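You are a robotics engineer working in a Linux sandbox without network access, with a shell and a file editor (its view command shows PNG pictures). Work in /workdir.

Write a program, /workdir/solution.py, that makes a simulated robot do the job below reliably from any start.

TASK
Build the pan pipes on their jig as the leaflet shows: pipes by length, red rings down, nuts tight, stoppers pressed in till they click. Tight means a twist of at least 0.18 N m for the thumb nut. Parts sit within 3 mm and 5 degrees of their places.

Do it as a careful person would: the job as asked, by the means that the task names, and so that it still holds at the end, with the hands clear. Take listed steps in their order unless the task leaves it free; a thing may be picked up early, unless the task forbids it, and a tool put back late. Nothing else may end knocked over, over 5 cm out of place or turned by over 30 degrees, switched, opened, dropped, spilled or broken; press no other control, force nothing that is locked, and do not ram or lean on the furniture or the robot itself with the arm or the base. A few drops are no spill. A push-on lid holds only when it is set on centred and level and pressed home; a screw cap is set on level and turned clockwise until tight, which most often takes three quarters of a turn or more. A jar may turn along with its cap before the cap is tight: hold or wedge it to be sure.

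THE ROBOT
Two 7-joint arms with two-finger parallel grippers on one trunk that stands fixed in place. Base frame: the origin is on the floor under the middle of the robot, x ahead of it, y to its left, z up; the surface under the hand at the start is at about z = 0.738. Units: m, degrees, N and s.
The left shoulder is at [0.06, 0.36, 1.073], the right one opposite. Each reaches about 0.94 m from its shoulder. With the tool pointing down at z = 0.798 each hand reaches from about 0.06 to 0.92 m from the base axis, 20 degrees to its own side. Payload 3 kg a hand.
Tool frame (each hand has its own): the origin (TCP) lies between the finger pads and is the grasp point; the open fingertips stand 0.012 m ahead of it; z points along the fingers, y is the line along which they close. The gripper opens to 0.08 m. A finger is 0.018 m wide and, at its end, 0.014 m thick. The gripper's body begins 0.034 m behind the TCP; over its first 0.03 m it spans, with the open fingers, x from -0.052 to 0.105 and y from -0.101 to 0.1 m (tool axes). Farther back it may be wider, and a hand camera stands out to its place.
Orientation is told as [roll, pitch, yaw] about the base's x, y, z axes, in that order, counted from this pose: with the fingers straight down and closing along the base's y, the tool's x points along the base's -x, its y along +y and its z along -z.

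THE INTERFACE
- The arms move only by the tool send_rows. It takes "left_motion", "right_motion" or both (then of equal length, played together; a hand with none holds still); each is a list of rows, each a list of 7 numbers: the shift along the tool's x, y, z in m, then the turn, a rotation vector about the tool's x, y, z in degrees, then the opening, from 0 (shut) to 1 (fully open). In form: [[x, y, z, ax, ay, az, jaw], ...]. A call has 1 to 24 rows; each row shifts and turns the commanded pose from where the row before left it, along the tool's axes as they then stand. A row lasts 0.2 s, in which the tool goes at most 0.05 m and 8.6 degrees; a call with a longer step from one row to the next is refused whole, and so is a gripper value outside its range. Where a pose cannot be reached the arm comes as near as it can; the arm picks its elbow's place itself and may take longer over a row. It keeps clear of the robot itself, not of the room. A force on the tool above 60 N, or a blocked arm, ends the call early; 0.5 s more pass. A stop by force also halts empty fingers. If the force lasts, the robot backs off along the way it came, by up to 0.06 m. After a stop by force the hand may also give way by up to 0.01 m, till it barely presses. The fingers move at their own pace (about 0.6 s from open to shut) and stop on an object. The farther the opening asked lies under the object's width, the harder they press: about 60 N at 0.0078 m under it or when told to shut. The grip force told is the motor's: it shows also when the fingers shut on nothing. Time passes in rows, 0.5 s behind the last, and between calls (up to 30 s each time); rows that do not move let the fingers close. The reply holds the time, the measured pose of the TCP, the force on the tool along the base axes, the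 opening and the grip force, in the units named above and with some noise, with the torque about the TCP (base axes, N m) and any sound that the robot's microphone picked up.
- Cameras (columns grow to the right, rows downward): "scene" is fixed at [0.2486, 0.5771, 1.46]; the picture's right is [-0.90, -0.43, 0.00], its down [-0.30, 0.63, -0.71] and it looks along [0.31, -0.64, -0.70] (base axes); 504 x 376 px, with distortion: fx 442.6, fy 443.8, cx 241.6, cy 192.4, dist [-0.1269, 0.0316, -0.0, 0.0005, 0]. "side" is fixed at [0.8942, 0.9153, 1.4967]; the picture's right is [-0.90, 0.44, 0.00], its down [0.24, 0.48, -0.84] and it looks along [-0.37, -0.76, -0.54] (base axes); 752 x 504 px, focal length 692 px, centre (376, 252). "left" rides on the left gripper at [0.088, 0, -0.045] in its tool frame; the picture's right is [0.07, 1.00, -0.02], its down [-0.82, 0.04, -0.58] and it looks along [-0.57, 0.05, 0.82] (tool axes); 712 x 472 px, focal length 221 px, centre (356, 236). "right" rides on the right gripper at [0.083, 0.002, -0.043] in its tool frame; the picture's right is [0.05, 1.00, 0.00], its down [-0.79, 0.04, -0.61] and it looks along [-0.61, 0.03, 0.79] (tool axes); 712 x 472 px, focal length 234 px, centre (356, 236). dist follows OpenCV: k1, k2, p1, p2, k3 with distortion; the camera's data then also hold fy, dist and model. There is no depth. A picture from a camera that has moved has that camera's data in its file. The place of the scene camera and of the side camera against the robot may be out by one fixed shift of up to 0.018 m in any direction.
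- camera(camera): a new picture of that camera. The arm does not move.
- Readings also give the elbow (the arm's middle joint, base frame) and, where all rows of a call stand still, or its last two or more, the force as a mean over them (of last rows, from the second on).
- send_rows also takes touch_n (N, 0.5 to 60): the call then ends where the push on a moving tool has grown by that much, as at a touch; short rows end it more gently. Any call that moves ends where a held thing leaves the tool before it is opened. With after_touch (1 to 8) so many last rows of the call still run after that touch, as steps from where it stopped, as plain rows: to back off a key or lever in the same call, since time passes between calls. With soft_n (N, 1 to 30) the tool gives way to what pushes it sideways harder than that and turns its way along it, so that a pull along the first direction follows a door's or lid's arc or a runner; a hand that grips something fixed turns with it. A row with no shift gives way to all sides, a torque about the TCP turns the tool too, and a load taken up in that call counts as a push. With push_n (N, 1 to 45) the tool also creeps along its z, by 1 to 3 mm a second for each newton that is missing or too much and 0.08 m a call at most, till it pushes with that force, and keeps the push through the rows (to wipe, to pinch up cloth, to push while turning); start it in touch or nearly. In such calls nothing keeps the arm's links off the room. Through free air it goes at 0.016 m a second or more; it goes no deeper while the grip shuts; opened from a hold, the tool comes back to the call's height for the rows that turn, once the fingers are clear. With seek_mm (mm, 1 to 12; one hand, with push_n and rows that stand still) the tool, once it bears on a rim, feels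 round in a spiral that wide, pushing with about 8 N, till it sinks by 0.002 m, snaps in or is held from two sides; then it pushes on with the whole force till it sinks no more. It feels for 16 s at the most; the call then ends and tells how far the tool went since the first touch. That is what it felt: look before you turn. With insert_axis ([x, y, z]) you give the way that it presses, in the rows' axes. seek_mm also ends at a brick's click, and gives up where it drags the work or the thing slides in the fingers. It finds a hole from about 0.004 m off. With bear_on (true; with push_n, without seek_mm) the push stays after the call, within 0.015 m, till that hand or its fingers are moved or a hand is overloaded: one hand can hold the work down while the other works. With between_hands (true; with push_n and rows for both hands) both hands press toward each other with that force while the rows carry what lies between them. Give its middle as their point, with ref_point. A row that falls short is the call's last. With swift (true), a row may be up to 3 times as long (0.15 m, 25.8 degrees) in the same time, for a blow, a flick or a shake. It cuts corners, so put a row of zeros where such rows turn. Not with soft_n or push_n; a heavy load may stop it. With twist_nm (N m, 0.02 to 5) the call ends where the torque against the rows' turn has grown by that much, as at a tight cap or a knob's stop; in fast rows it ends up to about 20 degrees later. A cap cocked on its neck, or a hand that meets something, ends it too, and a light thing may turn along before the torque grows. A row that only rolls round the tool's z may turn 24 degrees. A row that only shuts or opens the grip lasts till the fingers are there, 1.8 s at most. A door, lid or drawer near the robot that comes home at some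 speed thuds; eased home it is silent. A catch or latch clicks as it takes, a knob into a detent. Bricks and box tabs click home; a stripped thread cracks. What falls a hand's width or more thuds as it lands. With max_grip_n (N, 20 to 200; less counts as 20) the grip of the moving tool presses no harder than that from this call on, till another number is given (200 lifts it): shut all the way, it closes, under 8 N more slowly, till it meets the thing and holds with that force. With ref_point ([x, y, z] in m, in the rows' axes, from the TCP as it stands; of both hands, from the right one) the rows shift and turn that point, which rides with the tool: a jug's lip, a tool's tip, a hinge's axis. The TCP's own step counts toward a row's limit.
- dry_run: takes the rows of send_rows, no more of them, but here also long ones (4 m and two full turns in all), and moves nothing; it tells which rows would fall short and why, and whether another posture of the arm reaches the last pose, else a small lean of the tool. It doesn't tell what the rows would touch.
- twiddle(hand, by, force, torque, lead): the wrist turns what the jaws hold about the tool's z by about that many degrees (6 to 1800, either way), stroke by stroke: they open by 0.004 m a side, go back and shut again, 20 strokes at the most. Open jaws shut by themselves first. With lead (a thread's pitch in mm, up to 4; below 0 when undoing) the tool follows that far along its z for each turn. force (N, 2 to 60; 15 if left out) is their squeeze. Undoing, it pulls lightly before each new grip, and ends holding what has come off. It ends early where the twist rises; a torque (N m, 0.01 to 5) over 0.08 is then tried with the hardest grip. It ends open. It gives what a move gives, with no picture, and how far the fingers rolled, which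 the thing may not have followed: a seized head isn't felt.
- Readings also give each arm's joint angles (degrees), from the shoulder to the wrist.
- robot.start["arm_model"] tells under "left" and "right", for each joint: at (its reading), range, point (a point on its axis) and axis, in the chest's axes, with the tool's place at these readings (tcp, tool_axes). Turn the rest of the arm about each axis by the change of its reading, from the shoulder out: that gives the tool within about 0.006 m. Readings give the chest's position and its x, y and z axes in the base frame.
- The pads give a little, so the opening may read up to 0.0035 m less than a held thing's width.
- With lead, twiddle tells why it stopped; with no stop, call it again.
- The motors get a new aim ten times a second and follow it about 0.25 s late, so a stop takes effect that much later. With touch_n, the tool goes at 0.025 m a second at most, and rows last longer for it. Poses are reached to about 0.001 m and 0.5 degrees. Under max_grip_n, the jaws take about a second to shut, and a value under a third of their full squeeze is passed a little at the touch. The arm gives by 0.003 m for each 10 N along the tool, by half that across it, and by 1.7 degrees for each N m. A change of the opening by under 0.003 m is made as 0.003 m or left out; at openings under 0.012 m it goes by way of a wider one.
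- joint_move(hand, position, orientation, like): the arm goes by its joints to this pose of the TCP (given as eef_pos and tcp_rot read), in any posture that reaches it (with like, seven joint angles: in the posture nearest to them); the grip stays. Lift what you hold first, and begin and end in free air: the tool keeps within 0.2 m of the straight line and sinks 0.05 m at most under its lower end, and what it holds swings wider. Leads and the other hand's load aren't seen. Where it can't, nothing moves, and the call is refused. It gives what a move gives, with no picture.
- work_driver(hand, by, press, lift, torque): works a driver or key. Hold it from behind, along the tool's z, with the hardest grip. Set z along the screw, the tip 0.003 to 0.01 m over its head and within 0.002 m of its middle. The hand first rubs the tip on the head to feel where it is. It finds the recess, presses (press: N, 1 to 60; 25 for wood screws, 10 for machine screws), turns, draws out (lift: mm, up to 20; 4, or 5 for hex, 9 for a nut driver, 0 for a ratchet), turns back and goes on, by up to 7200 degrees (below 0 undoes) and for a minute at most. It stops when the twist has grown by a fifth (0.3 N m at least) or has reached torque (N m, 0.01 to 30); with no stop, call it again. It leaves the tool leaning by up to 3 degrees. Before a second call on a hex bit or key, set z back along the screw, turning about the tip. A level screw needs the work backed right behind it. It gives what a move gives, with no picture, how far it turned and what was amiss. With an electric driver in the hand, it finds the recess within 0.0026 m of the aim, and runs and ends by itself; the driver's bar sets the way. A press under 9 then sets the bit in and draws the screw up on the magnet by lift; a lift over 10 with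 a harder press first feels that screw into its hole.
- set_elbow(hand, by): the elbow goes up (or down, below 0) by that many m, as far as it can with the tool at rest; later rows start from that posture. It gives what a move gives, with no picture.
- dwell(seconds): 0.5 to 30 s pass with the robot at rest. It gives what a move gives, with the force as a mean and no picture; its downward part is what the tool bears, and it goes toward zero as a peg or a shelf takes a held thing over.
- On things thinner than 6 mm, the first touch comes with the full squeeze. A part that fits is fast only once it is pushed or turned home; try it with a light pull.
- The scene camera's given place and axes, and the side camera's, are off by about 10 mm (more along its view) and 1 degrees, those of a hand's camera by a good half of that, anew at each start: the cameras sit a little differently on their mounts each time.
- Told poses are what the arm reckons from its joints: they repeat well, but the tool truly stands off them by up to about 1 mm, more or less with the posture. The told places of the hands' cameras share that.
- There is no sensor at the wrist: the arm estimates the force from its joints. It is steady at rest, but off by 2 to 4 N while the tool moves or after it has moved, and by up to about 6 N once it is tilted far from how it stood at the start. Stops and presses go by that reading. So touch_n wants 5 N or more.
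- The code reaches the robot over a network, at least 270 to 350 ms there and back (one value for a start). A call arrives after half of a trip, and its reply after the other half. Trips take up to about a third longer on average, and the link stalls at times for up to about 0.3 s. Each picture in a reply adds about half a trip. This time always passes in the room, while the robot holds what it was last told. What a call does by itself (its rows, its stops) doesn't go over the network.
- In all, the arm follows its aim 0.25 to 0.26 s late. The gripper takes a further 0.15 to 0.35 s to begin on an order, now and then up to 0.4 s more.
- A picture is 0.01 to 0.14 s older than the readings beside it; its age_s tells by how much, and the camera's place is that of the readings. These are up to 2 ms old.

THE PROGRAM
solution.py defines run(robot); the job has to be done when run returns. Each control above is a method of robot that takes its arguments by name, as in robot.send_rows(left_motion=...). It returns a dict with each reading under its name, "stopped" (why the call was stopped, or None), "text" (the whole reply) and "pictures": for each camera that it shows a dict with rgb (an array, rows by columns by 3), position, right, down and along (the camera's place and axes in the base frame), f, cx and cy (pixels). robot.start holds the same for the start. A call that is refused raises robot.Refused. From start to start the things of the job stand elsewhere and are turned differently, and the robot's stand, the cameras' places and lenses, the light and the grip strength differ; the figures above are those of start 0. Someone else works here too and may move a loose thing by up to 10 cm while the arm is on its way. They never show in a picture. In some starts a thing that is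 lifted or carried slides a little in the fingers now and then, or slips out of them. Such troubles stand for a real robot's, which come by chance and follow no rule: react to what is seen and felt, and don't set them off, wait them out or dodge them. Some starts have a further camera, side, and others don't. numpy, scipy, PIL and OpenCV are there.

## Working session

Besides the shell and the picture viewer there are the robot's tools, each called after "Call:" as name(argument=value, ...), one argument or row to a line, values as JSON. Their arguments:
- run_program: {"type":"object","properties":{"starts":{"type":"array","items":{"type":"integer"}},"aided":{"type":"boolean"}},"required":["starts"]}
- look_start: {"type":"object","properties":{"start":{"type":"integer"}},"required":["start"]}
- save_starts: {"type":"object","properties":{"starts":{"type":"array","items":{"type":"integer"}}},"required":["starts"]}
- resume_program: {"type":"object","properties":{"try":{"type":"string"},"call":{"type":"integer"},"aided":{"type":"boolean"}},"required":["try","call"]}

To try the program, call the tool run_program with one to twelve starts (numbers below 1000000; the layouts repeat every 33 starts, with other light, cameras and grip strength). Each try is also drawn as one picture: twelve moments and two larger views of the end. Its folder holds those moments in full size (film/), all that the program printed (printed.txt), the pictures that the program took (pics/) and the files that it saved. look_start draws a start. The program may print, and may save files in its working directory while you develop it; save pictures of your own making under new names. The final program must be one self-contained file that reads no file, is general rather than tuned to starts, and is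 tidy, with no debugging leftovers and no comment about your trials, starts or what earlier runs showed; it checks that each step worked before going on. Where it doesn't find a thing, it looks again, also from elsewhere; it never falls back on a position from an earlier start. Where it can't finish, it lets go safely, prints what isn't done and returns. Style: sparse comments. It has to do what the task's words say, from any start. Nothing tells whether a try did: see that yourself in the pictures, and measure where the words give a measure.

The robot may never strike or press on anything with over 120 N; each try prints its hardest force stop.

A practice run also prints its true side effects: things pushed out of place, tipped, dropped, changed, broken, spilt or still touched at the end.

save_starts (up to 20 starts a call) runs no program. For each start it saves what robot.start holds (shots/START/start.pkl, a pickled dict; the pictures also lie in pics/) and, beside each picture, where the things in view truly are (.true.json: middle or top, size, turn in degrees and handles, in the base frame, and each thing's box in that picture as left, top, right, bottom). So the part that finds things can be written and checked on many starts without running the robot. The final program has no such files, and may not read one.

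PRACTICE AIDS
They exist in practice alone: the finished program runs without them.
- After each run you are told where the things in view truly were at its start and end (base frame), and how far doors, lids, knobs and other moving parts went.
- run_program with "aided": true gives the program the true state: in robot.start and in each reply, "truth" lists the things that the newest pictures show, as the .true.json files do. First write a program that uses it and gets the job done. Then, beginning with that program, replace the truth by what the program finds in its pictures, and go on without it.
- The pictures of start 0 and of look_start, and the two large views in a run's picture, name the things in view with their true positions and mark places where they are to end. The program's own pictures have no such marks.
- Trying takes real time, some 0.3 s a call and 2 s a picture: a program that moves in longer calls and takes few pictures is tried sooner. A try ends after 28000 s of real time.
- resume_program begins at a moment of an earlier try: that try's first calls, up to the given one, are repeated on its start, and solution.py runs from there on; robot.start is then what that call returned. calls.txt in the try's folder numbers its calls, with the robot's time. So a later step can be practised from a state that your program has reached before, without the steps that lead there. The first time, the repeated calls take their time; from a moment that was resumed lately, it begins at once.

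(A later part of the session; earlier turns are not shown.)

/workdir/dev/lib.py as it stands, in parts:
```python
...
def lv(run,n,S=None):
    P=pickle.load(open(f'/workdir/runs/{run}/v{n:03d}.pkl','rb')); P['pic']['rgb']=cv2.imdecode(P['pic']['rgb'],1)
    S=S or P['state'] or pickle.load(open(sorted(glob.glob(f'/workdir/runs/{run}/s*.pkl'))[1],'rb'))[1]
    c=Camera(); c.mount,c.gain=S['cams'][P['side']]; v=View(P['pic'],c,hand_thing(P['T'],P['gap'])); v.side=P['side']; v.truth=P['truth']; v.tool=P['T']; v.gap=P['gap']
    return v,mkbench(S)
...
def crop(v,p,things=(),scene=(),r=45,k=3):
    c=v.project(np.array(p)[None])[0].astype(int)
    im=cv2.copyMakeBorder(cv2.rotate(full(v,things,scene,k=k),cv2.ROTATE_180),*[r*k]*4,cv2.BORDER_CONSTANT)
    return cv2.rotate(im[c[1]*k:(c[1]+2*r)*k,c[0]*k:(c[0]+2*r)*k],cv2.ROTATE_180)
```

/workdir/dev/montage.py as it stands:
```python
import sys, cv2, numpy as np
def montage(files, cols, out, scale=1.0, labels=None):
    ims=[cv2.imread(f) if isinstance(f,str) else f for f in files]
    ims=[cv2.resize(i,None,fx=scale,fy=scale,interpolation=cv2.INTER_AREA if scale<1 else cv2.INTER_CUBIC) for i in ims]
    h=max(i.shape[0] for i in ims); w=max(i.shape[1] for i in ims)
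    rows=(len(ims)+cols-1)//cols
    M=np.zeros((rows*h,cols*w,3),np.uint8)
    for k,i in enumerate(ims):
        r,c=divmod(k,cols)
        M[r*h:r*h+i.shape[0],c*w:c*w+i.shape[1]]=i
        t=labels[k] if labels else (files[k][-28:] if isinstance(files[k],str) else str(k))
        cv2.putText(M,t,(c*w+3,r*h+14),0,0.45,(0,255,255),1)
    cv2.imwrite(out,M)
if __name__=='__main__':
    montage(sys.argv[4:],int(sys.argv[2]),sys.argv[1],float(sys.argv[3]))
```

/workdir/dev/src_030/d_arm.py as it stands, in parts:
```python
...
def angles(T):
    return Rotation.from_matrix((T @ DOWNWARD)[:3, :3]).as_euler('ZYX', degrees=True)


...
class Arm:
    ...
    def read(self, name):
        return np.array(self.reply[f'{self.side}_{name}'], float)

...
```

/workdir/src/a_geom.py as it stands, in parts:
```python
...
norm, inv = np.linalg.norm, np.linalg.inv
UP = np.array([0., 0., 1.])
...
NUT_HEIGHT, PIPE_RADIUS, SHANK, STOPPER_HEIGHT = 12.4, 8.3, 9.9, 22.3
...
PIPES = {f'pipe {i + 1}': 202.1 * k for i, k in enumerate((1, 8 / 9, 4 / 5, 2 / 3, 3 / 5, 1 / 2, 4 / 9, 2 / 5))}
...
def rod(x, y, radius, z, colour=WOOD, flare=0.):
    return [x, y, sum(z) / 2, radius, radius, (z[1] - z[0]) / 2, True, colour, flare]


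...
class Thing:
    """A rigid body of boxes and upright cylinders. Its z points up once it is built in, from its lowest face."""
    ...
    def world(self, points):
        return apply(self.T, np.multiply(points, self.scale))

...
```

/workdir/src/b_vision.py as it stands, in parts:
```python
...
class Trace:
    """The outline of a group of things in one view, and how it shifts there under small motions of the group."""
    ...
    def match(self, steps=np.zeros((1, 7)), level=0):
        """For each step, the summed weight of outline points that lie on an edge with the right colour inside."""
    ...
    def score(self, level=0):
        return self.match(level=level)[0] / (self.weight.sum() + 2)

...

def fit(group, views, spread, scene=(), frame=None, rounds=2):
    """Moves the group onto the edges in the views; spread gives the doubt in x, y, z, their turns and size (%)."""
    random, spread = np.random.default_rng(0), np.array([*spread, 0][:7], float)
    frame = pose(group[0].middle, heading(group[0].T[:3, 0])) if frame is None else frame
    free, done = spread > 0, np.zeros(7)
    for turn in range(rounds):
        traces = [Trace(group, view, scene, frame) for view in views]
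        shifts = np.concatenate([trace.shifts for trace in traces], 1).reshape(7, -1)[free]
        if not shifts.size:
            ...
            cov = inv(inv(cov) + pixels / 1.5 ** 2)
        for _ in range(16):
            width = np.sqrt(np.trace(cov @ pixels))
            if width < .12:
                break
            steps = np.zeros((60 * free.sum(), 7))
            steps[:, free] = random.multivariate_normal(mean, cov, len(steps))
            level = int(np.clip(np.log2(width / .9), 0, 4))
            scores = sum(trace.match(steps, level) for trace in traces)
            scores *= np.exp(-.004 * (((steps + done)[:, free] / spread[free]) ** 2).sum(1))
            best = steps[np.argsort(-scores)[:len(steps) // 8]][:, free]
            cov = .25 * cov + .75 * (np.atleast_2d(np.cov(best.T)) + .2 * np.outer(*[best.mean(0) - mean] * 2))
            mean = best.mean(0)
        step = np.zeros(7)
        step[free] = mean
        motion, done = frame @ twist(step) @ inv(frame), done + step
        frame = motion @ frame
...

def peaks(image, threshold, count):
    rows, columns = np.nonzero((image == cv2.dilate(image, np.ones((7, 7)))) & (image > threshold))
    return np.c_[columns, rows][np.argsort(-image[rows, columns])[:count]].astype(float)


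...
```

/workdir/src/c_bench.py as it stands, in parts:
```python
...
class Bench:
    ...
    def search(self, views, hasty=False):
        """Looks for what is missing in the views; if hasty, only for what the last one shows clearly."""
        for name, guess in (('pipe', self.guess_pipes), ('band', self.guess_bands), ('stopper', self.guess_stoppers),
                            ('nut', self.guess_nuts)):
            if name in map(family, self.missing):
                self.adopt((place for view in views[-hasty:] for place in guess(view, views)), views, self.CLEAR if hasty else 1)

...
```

```bash
cd /workdir/dev; cat lg; cat t87.py; grep -n "STEP fit the stopper of pipe 8" ../runs/032_start32/log.txt; wc -l ../runs/032_start32/log.txt
```

```text
#!/bin/bash
# lg RUN FROMCALL TOCALL [all]
awk -v a=$2 -v b=$3 -v all=$4 '{n=substr($2,2)+0; if(n>=a&&n<=b&&(all!=""||$3!=".")) print}' /workdir/runs/$1/log.txt | tr -s ' ' | cut -c1-${W:-210}
from lib import *
ims=[]
for n in map(int,sys.argv[2:]):
    v,b=lv(sys.argv[1],n); ims.append(full(v,b.built[1:]+b.held,b.things,k=.6))
montage(ims,3,'m.png')
1299:2036.5 #1044 STEP fit the stopper of pipe 8 real 2733s
1691 ../runs/032_start32/log.txt
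```

```bash
cd /workdir/dev; W=150 ./lg 032_start32 1044 1400 | grep -v " travel\| settle\| rise" | head -120
```

```text
2036.5 #1044 pushed -0.4 True
2036.5 #1044 STEP fit the stopper of pipe 8 real 2733s
2036.5 #1044 PLAN 6s ('left', 'stopper', 0, 'cost 46', 'at', [-46.0, 11.0, 8.0], '[479.4 14.9 766.4 | -33.8 3.0 -0.1]', 'open 34.3', 'rest', '[472.6 -
2050.9 #1047 fold [ -6. -20. 28. 133. 11. 66. 16.] [-17. -51. -0. 157. -0. 74. -17.]
2058.9 #1051 look v135 left observe
2062.3 #1054 look v136 left observe
2069.2 #1057 descend left -1.5 off [ 0.16 -0.17]
2069.2 #1057 reached True [-1.06 1.01 -0.39 2.52 0. 0.13]
2072.7 #1059 MISSED [477.8 16.6 790.5 | -36.2 3.0 0.2] [479.0 14.6 792.4 | -36.0 2.9 0.0] [ 13.8 31.2 23.9 124.7 -23.9 31.5 19.9] : 0.0 right_grasp_fo
2072.7 #1059 picked gap 20.6 of 22.3
2080.5 #1062 SWING 26 [ 26. 51. 30. 94. -34. 48. -9.]
2083.3 #1063 descend left -0.9 off [-1.69 -0.25]
2087.2 #1065 PLAN 0s ('right', 'stopper', 0, 'cost 12', 'at', [-224.0, 46.0, 8.0], '[480.1 -159.8 758.3 | 9.8 45.0 0.0]', 'open 28.3', 'build', '[594.
2096.8 #1069 fold [ -3. -20. 26. 133. 10. 65. 17.] [-17. -50. -1. 157. -0. 74. -18.]
2104.0 #1073 look v137 right observe
2107.3 #1076 look v138 right observe
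2113.8 #1079 descend left 0.7 off [-0.35 0.54]
2113.8 #1079 reached True [ 0.7 -1.11 -2.3 -0.11 -0. -0.01]
2117.2 #1081 picked gap 15.0 of 16.3
2124.2 #1084 SWING -31 [ -32. 34. 63. 126. 36. 29. -108.]
2124.2 #1085 look v139 right follow_load
2124.2 #1085 load moved [-0.28 -0.12 -0.25 -0. 0. -0. ] tip [-0.28 -0.12 -0.25] score [0.51 0.51] 
2128.2 #1087 SWING -37 [ -22. 46. 52. 114. 28. 29. -107.]
2128.2 #1088 look v140 right follow_load
2128.2 #1088 load moved [-0.04 -0.01 -0.04 -0. 0. 0. ] tip [-0.04 -0.01 -0.04] score [0.44 0.44] 
2128.2 #1088 top moved [-2.59 1.43 1.57] 0.58
2134.9 #1092 descend left 9.1 off [0.44 0.4 ]
2136.8 #1093 descend left 9.2 off [0.04 0.4 ]
2138.1 #1094 inserted False [ 0.82 -0.03 18.31 -0.13 0.3 0. ]
2141.6 #1096 SWING -32 [ -34. 34. 64. 127. 35. 29. -108.]
2141.6 #1097 look v141 right follow_load
2141.6 #1097 load moved [-0.21 0.09 -0.19 0. -0. -0. ] tip [-0.21 0.09 -0.19] score [0.49 0.49] 
2145.5 #1099 SWING -38 [ -23. 46. 53. 115. 27. 28. -107.]
2145.5 #1100 look v142 right follow_load
2145.5 #1100 load moved [ 0.02 0.24 0.02 -0. 0. -0. ] tip [0.02 0.24 0.02] score [0.43 0.43] 
2145.5 #1100 top moved [-0.54 -0.35 0.2 ] 0.52
2152.3 #1104 descend left 9.1 off [0.47 0.41]
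2154.2 #1105 descend left 9.1 off [ 0.77 -0.09]
2155.5 #1106 inserted False [-0.38 -0.61 18.42 -0. -0.1 -0. ]
2159.0 #1108 SWING -33 [ -35. 35. 65. 127. 34. 28. -107.]
2159.0 #1109 look v143 right follow_load
2159.0 #1109 load moved [ 0.11 -0.5 0.1 -0. -0. -0. ] tip [ 0.11 -0.5 0.1 ] score [0.5 0.5] 
2162.9 #1111 SWING -39 [ -24. 47. 54. 115. 26. 28. -106.]
2162.9 #1112 look v144 right follow_load
2162.9 #1112 load moved [-0.27 0.26 -0.25 -0. -0. -0. ] tip [-0.27 0.26 -0.25] score [0.41 0.42] 
2162.9 #1112 top moved [-0.03 -0.23 0.04] 0.47
2169.6 #1116 descend left 9.2 off [-0.15 0.05]
2171.5 #1117 descend left 9.2 off [0.15 0.25]
2172.7 #1118 inserted False [ 1.08 -0.56 18.6 -0. -0.1 0. ]
2176.3 #1120 SWING -34 [ -35. 36. 65. 127. 32. 28. -105.]
2176.3 #1121 look v145 right follow_load
2176.3 #1121 load moved [ 0.26 0.09 0.24 0. -0. -0. ] tip [0.26 0.09 0.24] score [0.53 0.53] 
2180.2 #1123 SWING -39 [ -24. 47. 54. 115. 24. 28. -104.]
2180.2 #1124 look v146 right follow_load
2180.2 #1124 load moved [ 0.12 0.35 0.11 0. -0. -0. ] tip [0.12 0.35 0.11] score [0.4 0.4] 
2180.2 #1124 top moved [-0.08 0.09 0.2 ] 0.50
2187.0 #1128 descend left 8.6 off [ 0.44 -0.36]
2189.1 #1129 descend left 8.6 off [ 0.24 -0.16]
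2190.3 #1130 inserted False [-1.44 0.26 18.84 -0.2 0.1 0. ]
2193.9 #1132 SWING -35 [ -36. 37. 66. 127. 30. 28. -104.]
2193.9 #1133 look v147 right follow_load
2193.9 #1133 load moved [-0.15 -0.44 -0.14 -0. 0. -0. ] tip [-0.15 -0.44 -0.14] score [0.52 0.52] 
2197.7 #1135 SWING -41 [ -25. 48. 55. 116. 23. 28. -104.]
2197.7 #1136 look v148 right follow_load
2197.7 #1136 load moved [-0.61 0.29 -0.54 0. -0. -0. ] tip [-0.61 0.29 -0.54] score [0.4 0.4] 
2197.7 #1136 top moved [ 0.18 -0.16 -0.09] 0.50
2204.6 #1140 descend left 9.7 off [-0.08 0.42]
2206.5 #1141 descend left 9.6 off [0.02 0.22]
2207.7 #1142 inserted False [ 0.97 1.21 18.26 0.2 0.1 -0. ]
2211.3 #1144 SWING -36 [ -37. 38. 67. 128. 29. 27. -103.]
2211.3 #1145 look v149 right follow_load
2211.3 #1145 load moved [ 0.33 -0.32 0.3 -0. 0. 0. ] tip [ 0.33 -0.32 0.3 ] score [0.54 0.53] 
2215.2 #1147 SWING -41 [ -26. 48. 55. 116. 22. 27. -103.]
2215.2 #1148 look v150 right follow_load
2215.2 #1148 load moved [-0.24 0.24 -0.22 -0. -0. 0. ] tip [-0.24 0.24 -0.22] score [0.4 0.4] 
2215.2 #1148 top moved [-0.23 0.03 0.05] 0.51
2222.2 #1152 descend left 9.4 off [ 0.81 -0.41]
2224.2 #1153 descend left 9.3 off [ 0.71 -0.41]
2225.4 #1154 inserted False [-0.23 -1.27 18.28 -0. 0.1 0. ]
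2229.0 #1156 SWING -37 [ -37. 38. 67. 128. 27. 27. -102.]
2229.0 #1157 look v151 right follow_load
2229.0 #1157 load moved [ 0.39 0.05 0.35 -0. 0. 0. ] tip [0.39 0.05 0.35] score [0.52 0.52] 
2232.9 #1159 SWING -42 [ -26. 49. 56. 116. 21. 26. -102.]
2232.9 #1160 look v152 right follow_load
2232.9 #1160 load moved [-0.26 -0.02 -0.23 -0. 0. -0. ] tip [-0.26 -0.02 -0.23] score [0.39 0.39] 
2232.9 #1160 top moved [ 0.09 -0.09 -0.34] 0.48
2239.6 #1164 descend left 9.4 off [-0.27 0.25]
2241.7 #1165 descend left 9.4 off [-0.27 -0.15]
2242.9 #1166 inserted False [ 1.62 0.07 18.84 0.07 0.1 -0. ]
2246.4 #1168 SWING -38 [ -38. 39. 68. 128. 25. 27. -101.]
2246.4 #1169 look v153 right follow_load
2246.4 #1169 load moved [ 0.15 -0.17 0.14 -0. 0. -0. ] tip [ 0.15 -0.17 0.14] score [0.53 0.53] 
2250.3 #1171 SWING -43 [ -26. 50. 56. 116. 19. 27. -101.]
2250.3 #1172 look v154 right follow_load
2250.3 #1172 load moved [-0.05 0.18 -0.05 -0. 0. -0. ] tip [-0.05 0.18 -0.05] score [0.42 0.42] 
2250.3 #1172 top moved [ 0.24 -0.05 0.37] 0.52
2257.1 #1176 descend left 9.0 off [-0.09 -0.65]
2259.1 #1177 descend left 9.0 off [-0.09 -0.75]
2260.3 #1178 inserted False [-2.63 0.19 18.56 0. 0. -0. ]
2263.9 #1180 SWING -39 [ -38. 40. 68. 128. 24. 26. -100.]
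2263.9 #1181 look v155 right follow_load
2263.9 #1181 load moved [-0.08 -0.21 -0.07 0. 0. 0. ] tip [-0.08 -0.21 -0.07] score [0.5 0.51] 
2267.8 #1183 SWING -44 [ -27. 50. 57. 116. 18. 27. -100.]
2267.8 #1184 look v156 right follow_load
2267.8 #1184 load moved [-0.17 -0.01 -0.15 0. -0. -0. ] tip [-0.17 -0.01 -0.15] score [0.42 0.41] 
2267.8 #1184 top moved [-0.31 0.23 0.12] 0.52
2274.5 #1188 descend left 9.1 off [-0.08 -0.49]
2276.4 #1189 descend left 9.1 off [ 0.22 -0.19]
2277.6 #1190 inserted False [ 3.29 0.29 18.78 0.07 -0.1 0. ]
2281.2 #1192 SWING -40 [-39. 41. 69. 128. 22. 26. -99.]
2281.2 #1193 look v157 right follow_load
2281.2 #1193 load moved [ 0.32 0.12 0.29 0. -0. -0. ] tip [0.32 0.12 0.29] score [0.48 0.48] 
2285.1 #1195 SWING -45 [ -28. 50. 57. 116. 16. 26. -100.]
2285.1 #1196 look v158 right follow_load
2285.1 #1196 load moved [-0.1 -0.02 -0.09 -0. 0. -0. ] tip [-0.1 -0.02 -0.09] score [0.41 0.41] 
2285.1 #1196 top moved [-0.14 -0.06 -0.21] 0.51
2291.8 #1200 descend left 9.0 off [0.21 0.22]
2293.8 #1201 descend left 9.0 off [0.21 0.22]
2295.1 #1202 inserted False [-2.69 -0.03 19.08 0.2 -0. 0. ]
2295.1 #1202 TROUBLE Trouble('the stopper does not go in') 
```

```bash
cd /workdir/dev; W=170 ./lg 032_start32 1202 1400 | grep -v " SWING" | head -60; cat > t91.py <<'E'
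from lib import *
ims=[]
for n in map(int,sys.argv[2:]):
    v,b=lv(sys.argv[1],n); p=[t for t in b.built if t.kind=='pipe 8'][0]
    for pt,r in ((p.world(UP*p.height),40),(b.held[0].middle,40)):
        ims.append(crop(v,pt,[],b.things,r=r,k=4)); ims.append(crop(v,pt,[p]+b.held,b.things,r=r,k=4))
montage(ims,4,'m.png')
E
OMP_NUM_THREADS=1 python3 t91.py 032_start32 139 140 141 142
```

```text
2295.1 #1202 inserted False [-2.69 -0.03 19.08 0.2 -0. 0. ]
2295.1 #1202 TROUBLE Trouble('the stopper does not go in') 
2309.2 #1208 descend left 0.0 off [-0.7 0.9]
2321.1 #1214 fold [ 2. -19. 21. 133. 7. 65. 19.] [-17. -51. -1. 157. -0. 74. -17.]
2321.1 #1214 PLAN 0s ('right', 'stopper', 0, 'cost 14', 'at', [-225.0, 48.0, 8.0], '[477.9 -161.2 757.7 | 9.9 45.0 0.0]', 'open 28.3', 'build', '[594.3 -9.7 853.3 | 100.2
2328.3 #1218 look v159 right observe
2331.7 #1221 look v160 right observe
2338.0 #1224 descend left 0.4 off [-0.13 -0.3 ]
2338.0 #1224 reached True [-0.9 1.02 -1.18 -0.39 0. -0.02]
2341.4 #1226 picked gap 15.1 of 16.3
2348.4 #1230 look v161 right follow_load
2348.4 #1230 load moved [-0.23 -0.05 -0.21 -0. -0. 0. ] tip [-0.23 -0.05 -0.21] score [0.56 0.56] 
2352.3 #1233 look v162 right follow_load
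2352.3 #1233 load moved [ 0.14 -0.16 0.13 -0. 0. 0. ] tip [ 0.14 -0.16 0.13] score [0.43 0.43] 
2352.3 #1233 top moved [ 0.03 -0.11 0.23] 0.51
2359.1 #1237 descend left 8.3 off [ 0.65 -0.18]
2361.0 #1238 descend left 8.2 off [1.05 0.02]
2362.2 #1239 inserted False [ 0.54 0.23 18.63 -0.07 0.1 0. ]
2365.8 #1242 look v163 right follow_load
2365.8 #1242 load moved [-0.13 0.35 -0.11 0. -0. -0. ] tip [-0.13 0.35 -0.11] score [0.54 0.54] 
2369.7 #1245 look v164 right follow_load
2369.7 #1245 load moved [ 0.09 -0.11 0.08 0. 0. 0. ] tip [ 0.09 -0.11 0.08] score [0.49 0.49] 
2369.7 #1245 top moved [ 0.2 0.19 -0.05] 0.52
2376.6 #1249 descend left 8.2 off [ 0.04 -0.08]
2378.5 #1250 descend left 8.2 off [ 0.14 -0.48]
2379.8 #1251 inserted False [-0.15 -0.25 18.64 -0.07 0.1 0. ]
2383.4 #1254 look v165 right follow_load
2383.4 #1254 load moved [-0.2 -0.08 -0.18 -0. -0. 0. ] tip [-0.2 -0.08 -0.18] score [0.54 0.54] 
2387.3 #1257 look v166 right follow_load
2387.3 #1257 load moved [ 0.21 -0. 0.19 -0. -0. -0. ] tip [ 0.21 -0. 0.19] score [0.45 0.45] 
2387.3 #1257 top moved [-0.13 -0.07 0.09] 0.54
2394.1 #1261 descend left 8.3 off [-0.2 0.66]
2396.2 #1262 descend left 8.2 off [0. 0.56]
2397.4 #1263 inserted False [ 1.17 -0.33 18.72 0. 0.1 0. ]
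2401.0 #1266 look v167 right follow_load
2401.0 #1266 load moved [ 0.18 0.34 0.16 -0. -0. -0. ] tip [0.18 0.34 0.16] score [0.55 0.55] 
2404.9 #1269 look v168 right follow_load
2404.9 #1269 load moved [-0.17 -0.1 -0.15 0. -0. 0. ] tip [-0.17 -0.1 -0.15] score [0.43 0.43] 
2404.9 #1269 top moved [-0.07 0.09 -0.06] 0.52
2411.9 #1273 descend left 8.2 off [0.09 0.37]
2413.9 #1274 descend left 8.1 off [0.49 0.17]
2415.2 #1275 inserted False [-0.46 0.37 19.28 0.07 -0. 0. ]
2418.7 #1278 look v169 right follow_load
2418.7 #1278 load moved [-0.18 -0.39 -0.16 -0. -0. -0. ] tip [-0.18 -0.39 -0.16] score [0.55 0.55] 
2422.6 #1281 look v170 right follow_load
2422.6 #1281 load moved [ 0.18 0.68 0.16 0. -0. -0. ] tip [0.18 0.68 0.16] score [0.38 0.38] 
2422.6 #1281 top moved [ 0.32 -0.31 -0.18] 0.50
2429.4 #1285 descend left 8.3 off [0.13 0.31]
2431.3 #1286 descend left 8.3 off [0.53 0.41]
2432.6 #1287 inserted False [-0.09 0.27 18.76 -0.07 -0. -0. ]
2436.1 #1290 look v171 right follow_load
2436.1 #1290 load moved [ 0.08 -0.53 0.07 -0. -0. -0. ] tip [ 0.08 -0.53 0.07] score [0.51 0.51] 
2440.0 #1293 look v172 right follow_load
2440.0 #1293 load moved [-0.22 -0.26 -0.2 -0. -0. -0. ] tip [-0.22 -0.26 -0.2 ] score [0.44 0.45] 
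2440.0 #1293 top moved [0.22 0.03 0.07] 0.52
2446.8 #1297 descend left 8.6 off [-0.21 -0.25]
2448.7 #1298 descend left 8.6 off [ 0.19 -0.25]
2449.9 #1299 inserted False [ 0.32 -0.42 18.39 -0. -0. -0. ]
2453.5 #1302 look v173 right follow_load
2453.5 #1302 load moved [ 0.15 0.37 0.14 -0. -0. -0. ] tip [0.15 0.37 0.14] score [0.51 0.51] 
```

View /workdir/dev/m.png

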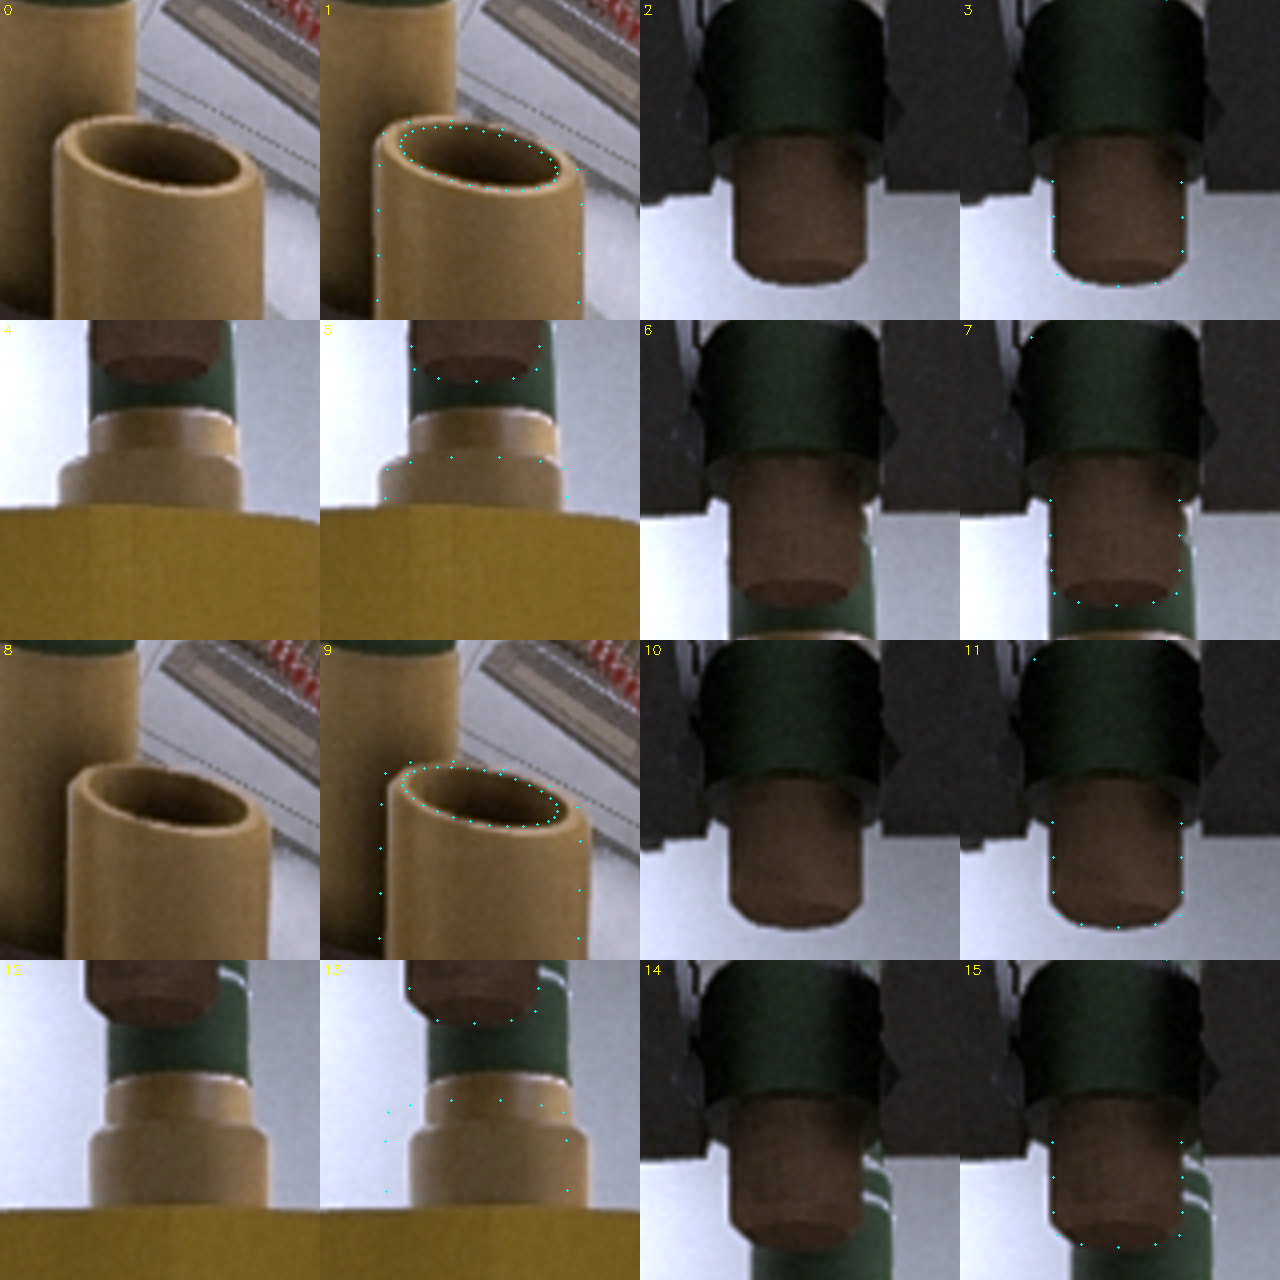

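```bash
cd /workdir/dev; cat > t92.py <<'E'
from lib import *
def top_of(b,thing,x=0):
    radius, mouths = (PIPE_RADIUS, thing.holes) if thing.kind in PIPES else (2.8, [])
    return Thing(thing.kind, thing.T, b.scale, (np.array([rod(x, 0, radius, (thing.height - 25, thing.height))]), mouths))
if __name__=='__main__':
  run='032_start32'
  _,b0=lv(run,139); p0=[t for t in b0.built if t.kind=='pipe 8'][0]
  for n in (139,141,143,161):
    V=[]
    for m in (n,n+1):
        v,b=lv(run,m); v.carried.append(b.held[0]); V.append(v)
    p=[t for t in b.built if t.kind=='pipe 8'][0]; sc=set(b.things)-{p}
    print(n,'cur',(p.T-p0.T)[:3,3],[ (round(Trace([top_of(b,p0)],v,sc).score(),2), round(Trace([top_of(b,p0)],v,sc).weight.sum())) for v in V])
    for src in (p0,p):
      for s in (.3,.6,1.2):
        t=top_of(b,src); r=fit([t],V,(s,s,s*.6,0,0,0),sc,rounds=3); print('   ',s,round(r,2),(t.T-p0.T)[:3,3],[round(Trace([t],v,sc).score(),2) for v in V])
E
OMP_NUM_THREADS=1 python3 t92.py
```

```text
139 cur [0. 0. 0.] [(np.float64(0.4), 53), (np.float64(0.12), 10)]
    0.3 0.51 [0.36 0.35 0.21] [np.float64(0.58), np.float64(0.09)]
    0.6 0.54 [0.52 0.75 0.05] [np.float64(0.62), np.float64(0.1)]
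    1.2 0.58 [-0.95 -2.8   1.57] [np.float64(0.69), np.float64(0.01)]
    0.3 0.51 [0.36 0.35 0.21] [np.float64(0.58), np.float64(0.09)]
    0.6 0.54 [0.52 0.75 0.05] [np.float64(0.62), np.float64(0.1)]
    1.2 0.58 [-0.95 -2.8   1.57] [np.float64(0.69), np.float64(0.01)]
141 cur [-0.95 -2.8   1.57] [(np.float64(0.32), 53), (np.float64(0.18), 12)]
    0.3 0.51 [ 0.71 -0.4   0.49] [np.float64(0.5), np.float64(0.45)]
    0.6 0.5 [ 0.72 -0.5   0.54] [np.float64(0.5), np.float64(0.44)]
    1.2 0.5 [ 0.72 -0.53  0.55] [np.float64(0.5), np.float64(0.43)]
    0.3 0.52 [-0.46 -3.08  1.68] [np.float64(0.63), np.float64(0.01)]
    0.6 0.52 [-0.5  -3.22  1.75] [np.float64(0.63), np.float64(0.01)]
    1.2 0.52 [-0.52 -3.31  1.79] [np.float64(0.63), np.float64(0.01)]
143 cur [-0.51 -3.26  1.77] [(np.float64(0.25), 53), (np.float64(0.14), 12)]
    0.3 0.49 [ 0.72 -0.48  0.55] [np.float64(0.5), np.float64(0.37)]
    0.6 0.49 [ 0.73 -0.65  0.62] [np.float64(0.51), np.float64(0.33)]
    1.2 0.49 [ 0.72 -0.7   0.64] [np.float64(0.51), np.float64(0.32)]
    0.3 0.47 [-0.28 -3.27  1.82] [np.float64(0.57), np.float64(0.02)]
    0.6 0.47 [-0.28 -3.28  1.82] [np.float64(0.58), np.float64(0.02)]
    1.2 0.47 [-0.27 -3.24  1.8 ] [np.float64(0.58), np.float64(0.02)]
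161 cur [-0.22 -3.5   1.92] [(np.float64(0.23), 53), (np.float64(0.13), 14)]
    0.3 0.52 [ 1.03 -0.32  0.68] [np.float64(0.54), np.float64(0.37)]
    0.6 0.52 [ 1.06 -0.44  0.76] [np.float64(0.55), np.float64(0.34)]
    1.2 0.52 [ 1.05 -0.5   0.79] [np.float64(0.55), np.float64(0.33)]
    0.3 0.52 [-0.09 -3.36  2.09] [np.float64(0.64), np.float64(0.04)]
    0.6 0.52 [-0.1  -3.39  2.1 ] [np.float64(0.64), np.float64(0.05)]
    1.2 0.52 [-0.11 -3.43  2.13] [np.float64(0.64), np.float64(0.05)]
```

```bash
cd /workdir/dev; ls -d ../runs/*/ | wc -l; grep -c "top moved" ../runs/0{2,3}*/log.txt | grep -v ":0" | tr '\n' ' '; cat > t93.py <<'E'
from t92 import *
def cases(run):
    last=[];step='';out=[]
    for l in open(f'/workdir/runs/{run}/log.txt'):
        if ' STEP ' in l: step=l
        if m:=re.search(r'look v(\d+) \w+ follow_load',l): last=(last+[int(m[1])])[-2:]
        if 'top moved' in l and 'stopper' in step: out.append([last,re.search(r'pipe \d',step)[0],None])
        if ' inserted ' in l and out and out[-1][2] is None: out[-1][2]='True' in l
    return out
if __name__=='__main__':
  for run in sys.argv[1:]:
    C=cases(run); print(run,''.join({True:'+',False:'-',None:'?'}[c[2]] for c in C))
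E
OMP_NUM_THREADS=1 python3 t93.py $(cd ../runs; grep -l "top moved" 0{2,3}*/log.txt | cut -d/ -f1)
```

```text
141
../runs/020_start19/log.txt:7 ../runs/024_start13/log.txt:1 ../runs/024_start15/log.txt:1 ../runs/024_start18/log.txt:2 ../runs/026_start11/log.txt:11 ../runs/026_start13/log.txt:8 ../runs/026_start18/log.txt:9 ../runs/026_start19/log.txt:8 ../runs/027_start13/log.txt:4 ../runs/027_start16/log.txt:10 ../runs/027_start18/log.txt:2 ../runs/027_start4/log.txt:8 ../runs/027_start5/log.txt:21 ../runs/027_start9/log.txt:4 ../runs/028_start100/log.txt:2 ../runs/028_start16/log.txt:10 ../runs/028_start18/log.txt:10 ../runs/028_start47/log.txt:11 ../runs/028_start5/log.txt:10 ../runs/028_start52/log.txt:10 ../runs/028_start68/log.txt:16 ../runs/028_start69/log.txt:12 ../runs/028_start76/log.txt:12 ../runs/032_start31/log.txt:11 ../runs/032_start32/log.txt:27 ../runs/032_start42/log.txt:12 ../runs/032_start56/log.txt:3 020_start19 +++++
024_start13 
024_start15 
024_start18 
026_start11 
026_start13 +++++++
026_start18 ++++++++
026_start19 ++++++
027_start13 
027_start16 
027_start18 
027_start4 
027_start5 
027_start9 
028_start100 
028_start16 ++++++++
028_start18 ++++++++
028_start47 ++++++++
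028_start5 ++++++++
028_start52 ++++++++
028_start68 ++++++++
028_start69 ++++++++
028_start76 ++++++++
032_start31 ++++++++
032_start32 ++-+++++----------------+
032_start42 ++++++++
032_start56 
```

```bash
cd /workdir/dev; cat > t94.py <<'E'
from t93 import *
import inspect
src=open('/workdir/src/b_vision.py').read(); src=src[src.index('def fit('):src.index('def peaks')]
exec(src.replace('def fit(','def fit2(').replace('sum(trace.match(steps, level) for trace in traces)','sum(trace.match(steps, level) / (trace.weight.sum() + 5) for trace in traces)'))
for run in sys.argv[1:]:
    first={}
    for (n0,n1),kind,ok in cases(run):
        V=[]
        for m in (n0,n1):
            v,b=lv(run,m); v.carried.append(b.held[0]); V.append(v)
        p=[t for t in b.built if t.kind==kind][0]; sc=set(b.things)-{p}; p0=first.setdefault(kind,p)
        R=[]
        for f in (fit,fit2):
            t=top_of(b,p); r=f([t],V,(1.2,1.2,.7,0,0,0),sc,rounds=3); R.append(t)
            R.append('%.2f %s %s'%(r,(t.T-p0.T)[:3,3],np.array([Trace([t],v,sc).score() for v in V])))
        print(run[4:],n0,kind,'+' if ok else '-','p%d'%angles(V[1].tool)[1],[round(Trace([t],v,sc).weight.sum()) for v in V],R[1],'|',R[3],'d %.2f'%norm((R[0].T-R[2].T)[:2,3]))
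E
OMP_NUM_THREADS=1 python3 t94.py 032_start32 032_start31 032_start42 028_start76 028_start69 | tr -s ' '
```

```text
start32 95 pipe 1 + p-48 [58, 32] 0.61 [-0.84 0.7 -0.03] [0.6 0.59] | 0.61 [-0.88 0.63 -0.08] [0.6 0.6] d 0.08
start32 99 pipe 2 + p-47 [57, 20] 0.60 [-0.21 -0.83 -0.28] [0.55 0.67] | 0.60 [-0.2 -0.84 -0.27] [0.55 0.67] d 0.01
start32 106 pipe 3 - p-47 [59, 32] 0.54 [-0.18 -1.7 0.46] [0.53 0.54] | 0.55 [-0.19 -1.72 0.46] [0.53 0.54] d 0.02
start32 108 pipe 3 + p-48 [59, 32] 0.59 [-0.26 -0.89 0.04] [0.55 0.63] | 0.59 [-0.26 -0.87 0.04] [0.55 0.63] d 0.02
start32 114 pipe 4 + p-47 [55, 16] 0.55 [-0.48 -0.27 0.23] [0.5 0.66] | 0.55 [-0.49 -0.27 0.23] [0.5 0.66] d 0.01
start32 120 pipe 5 + p-42 [59, 24] 0.59 [-0.63 -0.54 0.13] [0.54 0.68] | 0.60 [-0.63 -0.51 0.11] [0.54 0.69] d 0.03
start32 127 pipe 6 + p-42 [55, 16] 0.56 [ 0.07 -0.63 0.74] [0.53 0.57] | 0.56 [ 0.06 -0.56 0.7 ] [0.53 0.58] d 0.07
start32 133 pipe 7 + p-47 [53, 12] 0.45 [ 0.44 -0.99 0.49] [0.43 0.46] | 0.45 [ 0.47 -1. 0.51] [0.43 0.47] d 0.03
start32 139 pipe 8 - p-48 [59, 10] 0.58 [-0.95 -2.8 1.57] [0.69 0.01] | 0.50 [-0.4 -0.34 0.44] [0.52 0.3 ] d 2.52
start32 141 pipe 8 - p-48 [59, 12] 0.52 [-0.51 -3.26 1.77] [0.63 0.01] | 0.50 [ 0.61 -0.47 0.51] [0.49 0.46] d 3.01
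start32 143 pipe 8 - p-48 [59, 12] 0.47 [-0.28 -3.25 1.81] [0.58 0.02] | 0.49 [ 0.65 -0.53 0.56] [0.5 0.37] d 2.87
start32 145 pipe 8 - p-47 [59, 14] 0.50 [-0.35 -3.34 2.01] [0.6 0.05] | 0.50 [ 0.67 -0.15 0.5 ] [0.51 0.43] d 3.35
start32 147 pipe 8 - p-48 [59, 13] 0.50 [-0.22 -3.14 1.92] [0.61 0.02] | 0.51 [ 0.85 -0.56 0.75] [0.53 0.38] d 2.79
start32 149 pipe 8 - p-47 [59, 14] 0.51 [-0.21 -3.38 1.98] [0.62 0.03] | 0.49 [0.68 0.03 0.54] [0.48 0.48] d 3.52
start32 151 pipe 8 - p-48 [59, 12] 0.48 [-0.14 -3.27 1.64] [0.59 0. ] | 0.51 [ 0.99 -0.5 0.4 ] [0.51 0.43] d 2.99
start32 153 pipe 8 - p-48 [59, 12] 0.52 [-0.14 -3.03 2.01] [0.63 0.03] | 0.51 [ 0.88 -0.67 0.96] [0.54 0.28] d 2.57
start32 155 pipe 8 - p-48 [59, 14] 0.52 [-0.31 -3.38 2.13] [0.64 0.01] | 0.50 [ 0.98 -0.37 0.77] [0.52 0.38] d 3.27
start32 157 pipe 8 - p-47 [59, 14] 0.51 [-0.22 -3.5 1.92] [0.63 0.01] | 0.49 [0.81 0.05 0.38] [0.47 0.49] d 3.69
start32 161 pipe 8 - p-47 [59, 14] 0.51 [-0.12 -3.45 2.14] [0.63 0.05] | 0.49 [ 0.79 -0. 0.54] [0.49 0.45] d 3.56
start32 163 pipe 8 - p-48 [59, 14] 0.52 [-0.34 -3.28 2.09] [0.63 0.03] | 0.52 [ 1.01 -0.07 0.59] [0.53 0.43] d 3.49
start32 165 pipe 8 - p-48 [59, 14] 0.54 [-0.25 -3.4 2.19] [0.64 0.07] | 0.47 [0.7 0.45 0.44] [0.47 0.43] d 3.97
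start32 167 pipe 8 - p-48 [59, 14] 0.52 [-0.32 -3.48 2.13] [0.63 0.05] | 0.54 [ 0.94 -0.45 0.7 ] [0.56 0.43] d 3.29
start32 169 pipe 8 - p-48 [59, 16] 0.50 [-0.08 -3.11 1.95] [0.62 0.03] | 0.51 [ 0.69 -1.17 1.04] [0.53 0.35] d 2.09
start32 171 pipe 8 - p-47 [59, 15] 0.52 [-0.14 -2.9 2.02] [0.64 0.03] | 0.54 [ 1.11 -0.1 0.79] [0.55 0.43] d 3.06
start32 173 pipe 8 + p-48 [59, 14] 0.54 [-0.09 -3.29 1.93] [0.65 0.02] | 0.51 [ 1.01 -0.25 0.55] [0.52 0.4 ] d 3.23
start31 106 pipe 1 + p0 [53, 48] 0.62 [-0.26 -0.42 0.38] [0.62 0.59] | 0.62 [-0.26 -0.4 0.31] [0.61 0.6 ] d 0.02
start31 110 pipe 2 + p0 [53, 49] 0.63 [-0.36 -1.17 1.4 ] [0.6 0.64] | 0.63 [-0.36 -1.14 1.35] [0.6 0.64] d 0.04
start31 116 pipe 3 + p-48 [58, 54] 0.55 [-0.16 -1.24 0.97] [0.56 0.52] | 0.55 [-0.17 -1.24 0.96] [0.56 0.52] d 0.00
start31 122 pipe 4 + p-48 [55, 20] 0.58 [-0.43 -1.25 1.04] [0.59 0.49] | 0.57 [-0.42 -1.1 0.89] [0.58 0.51] d 0.16
start31 128 pipe 5 + p-43 [57, 50] 0.53 [-0.72 -0.46 0.45] [0.56 0.47] | 0.53 [-0.72 -0.46 0.44] [0.55 0.47] d 0.01
start31 134 pipe 6 + p-42 [53, 46] 0.51 [-0.13 -1.74 1.12] [0.58 0.4 ] | 0.51 [-0.12 -1.74 1.12] [0.58 0.4 ] d 0.01
start31 140 pipe 7 + p-43 [52, 38] 0.53 [-0.3 -1.05 1.19] [0.62 0.38] | 0.53 [-0.31 -1.03 1.16] [0.62 0.38] d 0.02
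start31 146 pipe 8 + p-47 [58, 22] 0.58 [-1.33 -1.31 1.37] [0.58 0.55] | 0.58 [-1.32 -1.22 1.3 ] [0.57 0.56] d 0.10
start42 109 pipe 1 + p-47 [59, 30] 0.64 [-0.85 -0.49 1.14] [0.59 0.7 ] | 0.64 [-0.86 -0.45 1.11] [0.58 0.7 ] d 0.04
start42 113 pipe 2 + p-48 [58, 22] 0.58 [-1.25 -0.54 0.96] [0.52 0.67] | 0.58 [-1.24 -0.56 0.99] [0.52 0.68] d 0.02
start42 119 pipe 3 + p-47 [59, 32] 0.48 [-0.85 -0.13 1.11] [0.44 0.52] | 0.48 [-0.87 -0.11 1.09] [0.44 0.52] d 0.03
start42 125 pipe 4 + p-47 [56, 18] 0.48 [-0.85 0.21 1.17] [0.44 0.57] | 0.48 [-0.88 0.19 1.18] [0.43 0.58] d 0.03
start42 131 pipe 5 + p-42 [59, 27] 0.48 [-0.85 -0.3 1.05] [0.41 0.6 ] | 0.48 [-0.85 -0.32 1.06] [0.41 0.6 ] d 0.02
start42 137 pipe 6 + p-43 [54, 24] 0.59 [-0.02 -0.68 1.71] [0.64 0.43] | 0.59 [-0.05 -0.55 1.63] [0.62 0.47] d 0.13
start42 143 pipe 7 + p-43 [54, 16] 0.46 [0.21 0.73 0.71] [0.48 0.32] | 0.41 [-0. -0.48 1.27] [0.38 0.44] d 1.23
start42 149 pipe 8 + p-48 [59, 18] 0.45 [-0.11 -0.2 1.19] [0.42 0.5 ] | 0.45 [-0.14 -0.16 1.16] [0.41 0.51] d 0.05
start76 94 pipe 1 + p0 [57, 52] 0.67 [-0.29 0.86 0.47] [0.68 0.62] | 0.67 [-0.25 0.89 0.42] [0.68 0.62] d 0.05
start76 98 pipe 2 + p0 [57, 52] 0.53 [0.13 0.54 0.3 ] [0.49 0.56] | 0.53 [0.13 0.52 0.31] [0.49 0.56] d 0.02
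start76 104 pipe 3 + p-43 [58, 54] 0.42 [0.02 0.49 0.49] [0.42 0.41] | 0.42 [0.03 0.49 0.49] [0.42 0.41] d 0.01
start76 110 pipe 4 + p-43 [55, 20] 0.46 [-0.16 0.36 0.96] [0.42 0.52] | 0.46 [-0.16 0.39 0.92] [0.42 0.52] d 0.03
start76 116 pipe 5 + p-42 [58, 49] 0.49 [-0.43 0.23 0.65] [0.52 0.42] | 0.49 [-0.42 0.22 0.66] [0.52 0.42] d 0.01
start76 122 pipe 6 + p-42 [58, 24] 0.42 [ 0.03 -0.01 1.11] [0.42 0.39] | 0.42 [-0. -0.02 1.1 ] [0.42 0.39] d 0.04
start76 128 pipe 7 + p-42 [53, 16] 0.44 [ 0.12 -0.84 1.14] [0.42 0.45] | 0.44 [ 0.13 -0.84 1.16] [0.42 0.45] d 0.01
start76 134 pipe 8 + p-47 [58, 18] 0.44 [ 0.33 -0.1 0.77] [0.41 0.5 ] | 0.42 [ 0.17 -0.49 0.98] [0.37 0.54] d 0.42
start69 85 pipe 1 + p0 [58, 47] 0.58 [ 0.82 -0.5 1.09] [0.62 0.5 ] | 0.58 [ 0.82 -0.51 1.07] [0.62 0.5 ] d 0.01
start69 89 pipe 2 + p-47 [56, 22] 0.54 [-0.07 1.19 1.63] [0.49 0.62] | 0.54 [-0.05 1.19 1.59] [0.48 0.63] d 0.02
start69 95 pipe 3 + p-48 [58, 32] 0.52 [-0.08 0.89 1.75] [0.46 0.61] | 0.52 [-0.07 0.9 1.73] [0.45 0.61] d 0.02
start69 104 pipe 4 + p-48 [52, 24] 0.51 [-0.5 0.63 1.91] [0.49 0.52] | 0.51 [-0.53 0.69 1.89] [0.49 0.53] d 0.06
start69 110 pipe 5 + p-43 [58, 26] 0.48 [-0.1 1.49 1.43] [0.42 0.57] | 0.48 [-0.12 1.49 1.41] [0.41 0.58] d 0.02
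start69 116 pipe 6 + p-42 [57, 24] 0.44 [-0.76 0.9 1.66] [0.39 0.51] | 0.43 [-0.74 0.9 1.68] [0.38 0.51] d 0.02
start69 122 pipe 7 + p-43 [53, 16] 0.42 [-0.34 1.37 1.63] [0.38 0.48] | 0.41 [-0.4 1.27 1.68] [0.37 0.5 ] d 0.12
start69 129 pipe 8 + p-42 [57, 20] 0.55 [0.13 1.16 1.6 ] [0.53 0.55] | 0.55 [0.16 1.19 1.58] [0.53 0.55] d 0.05
```

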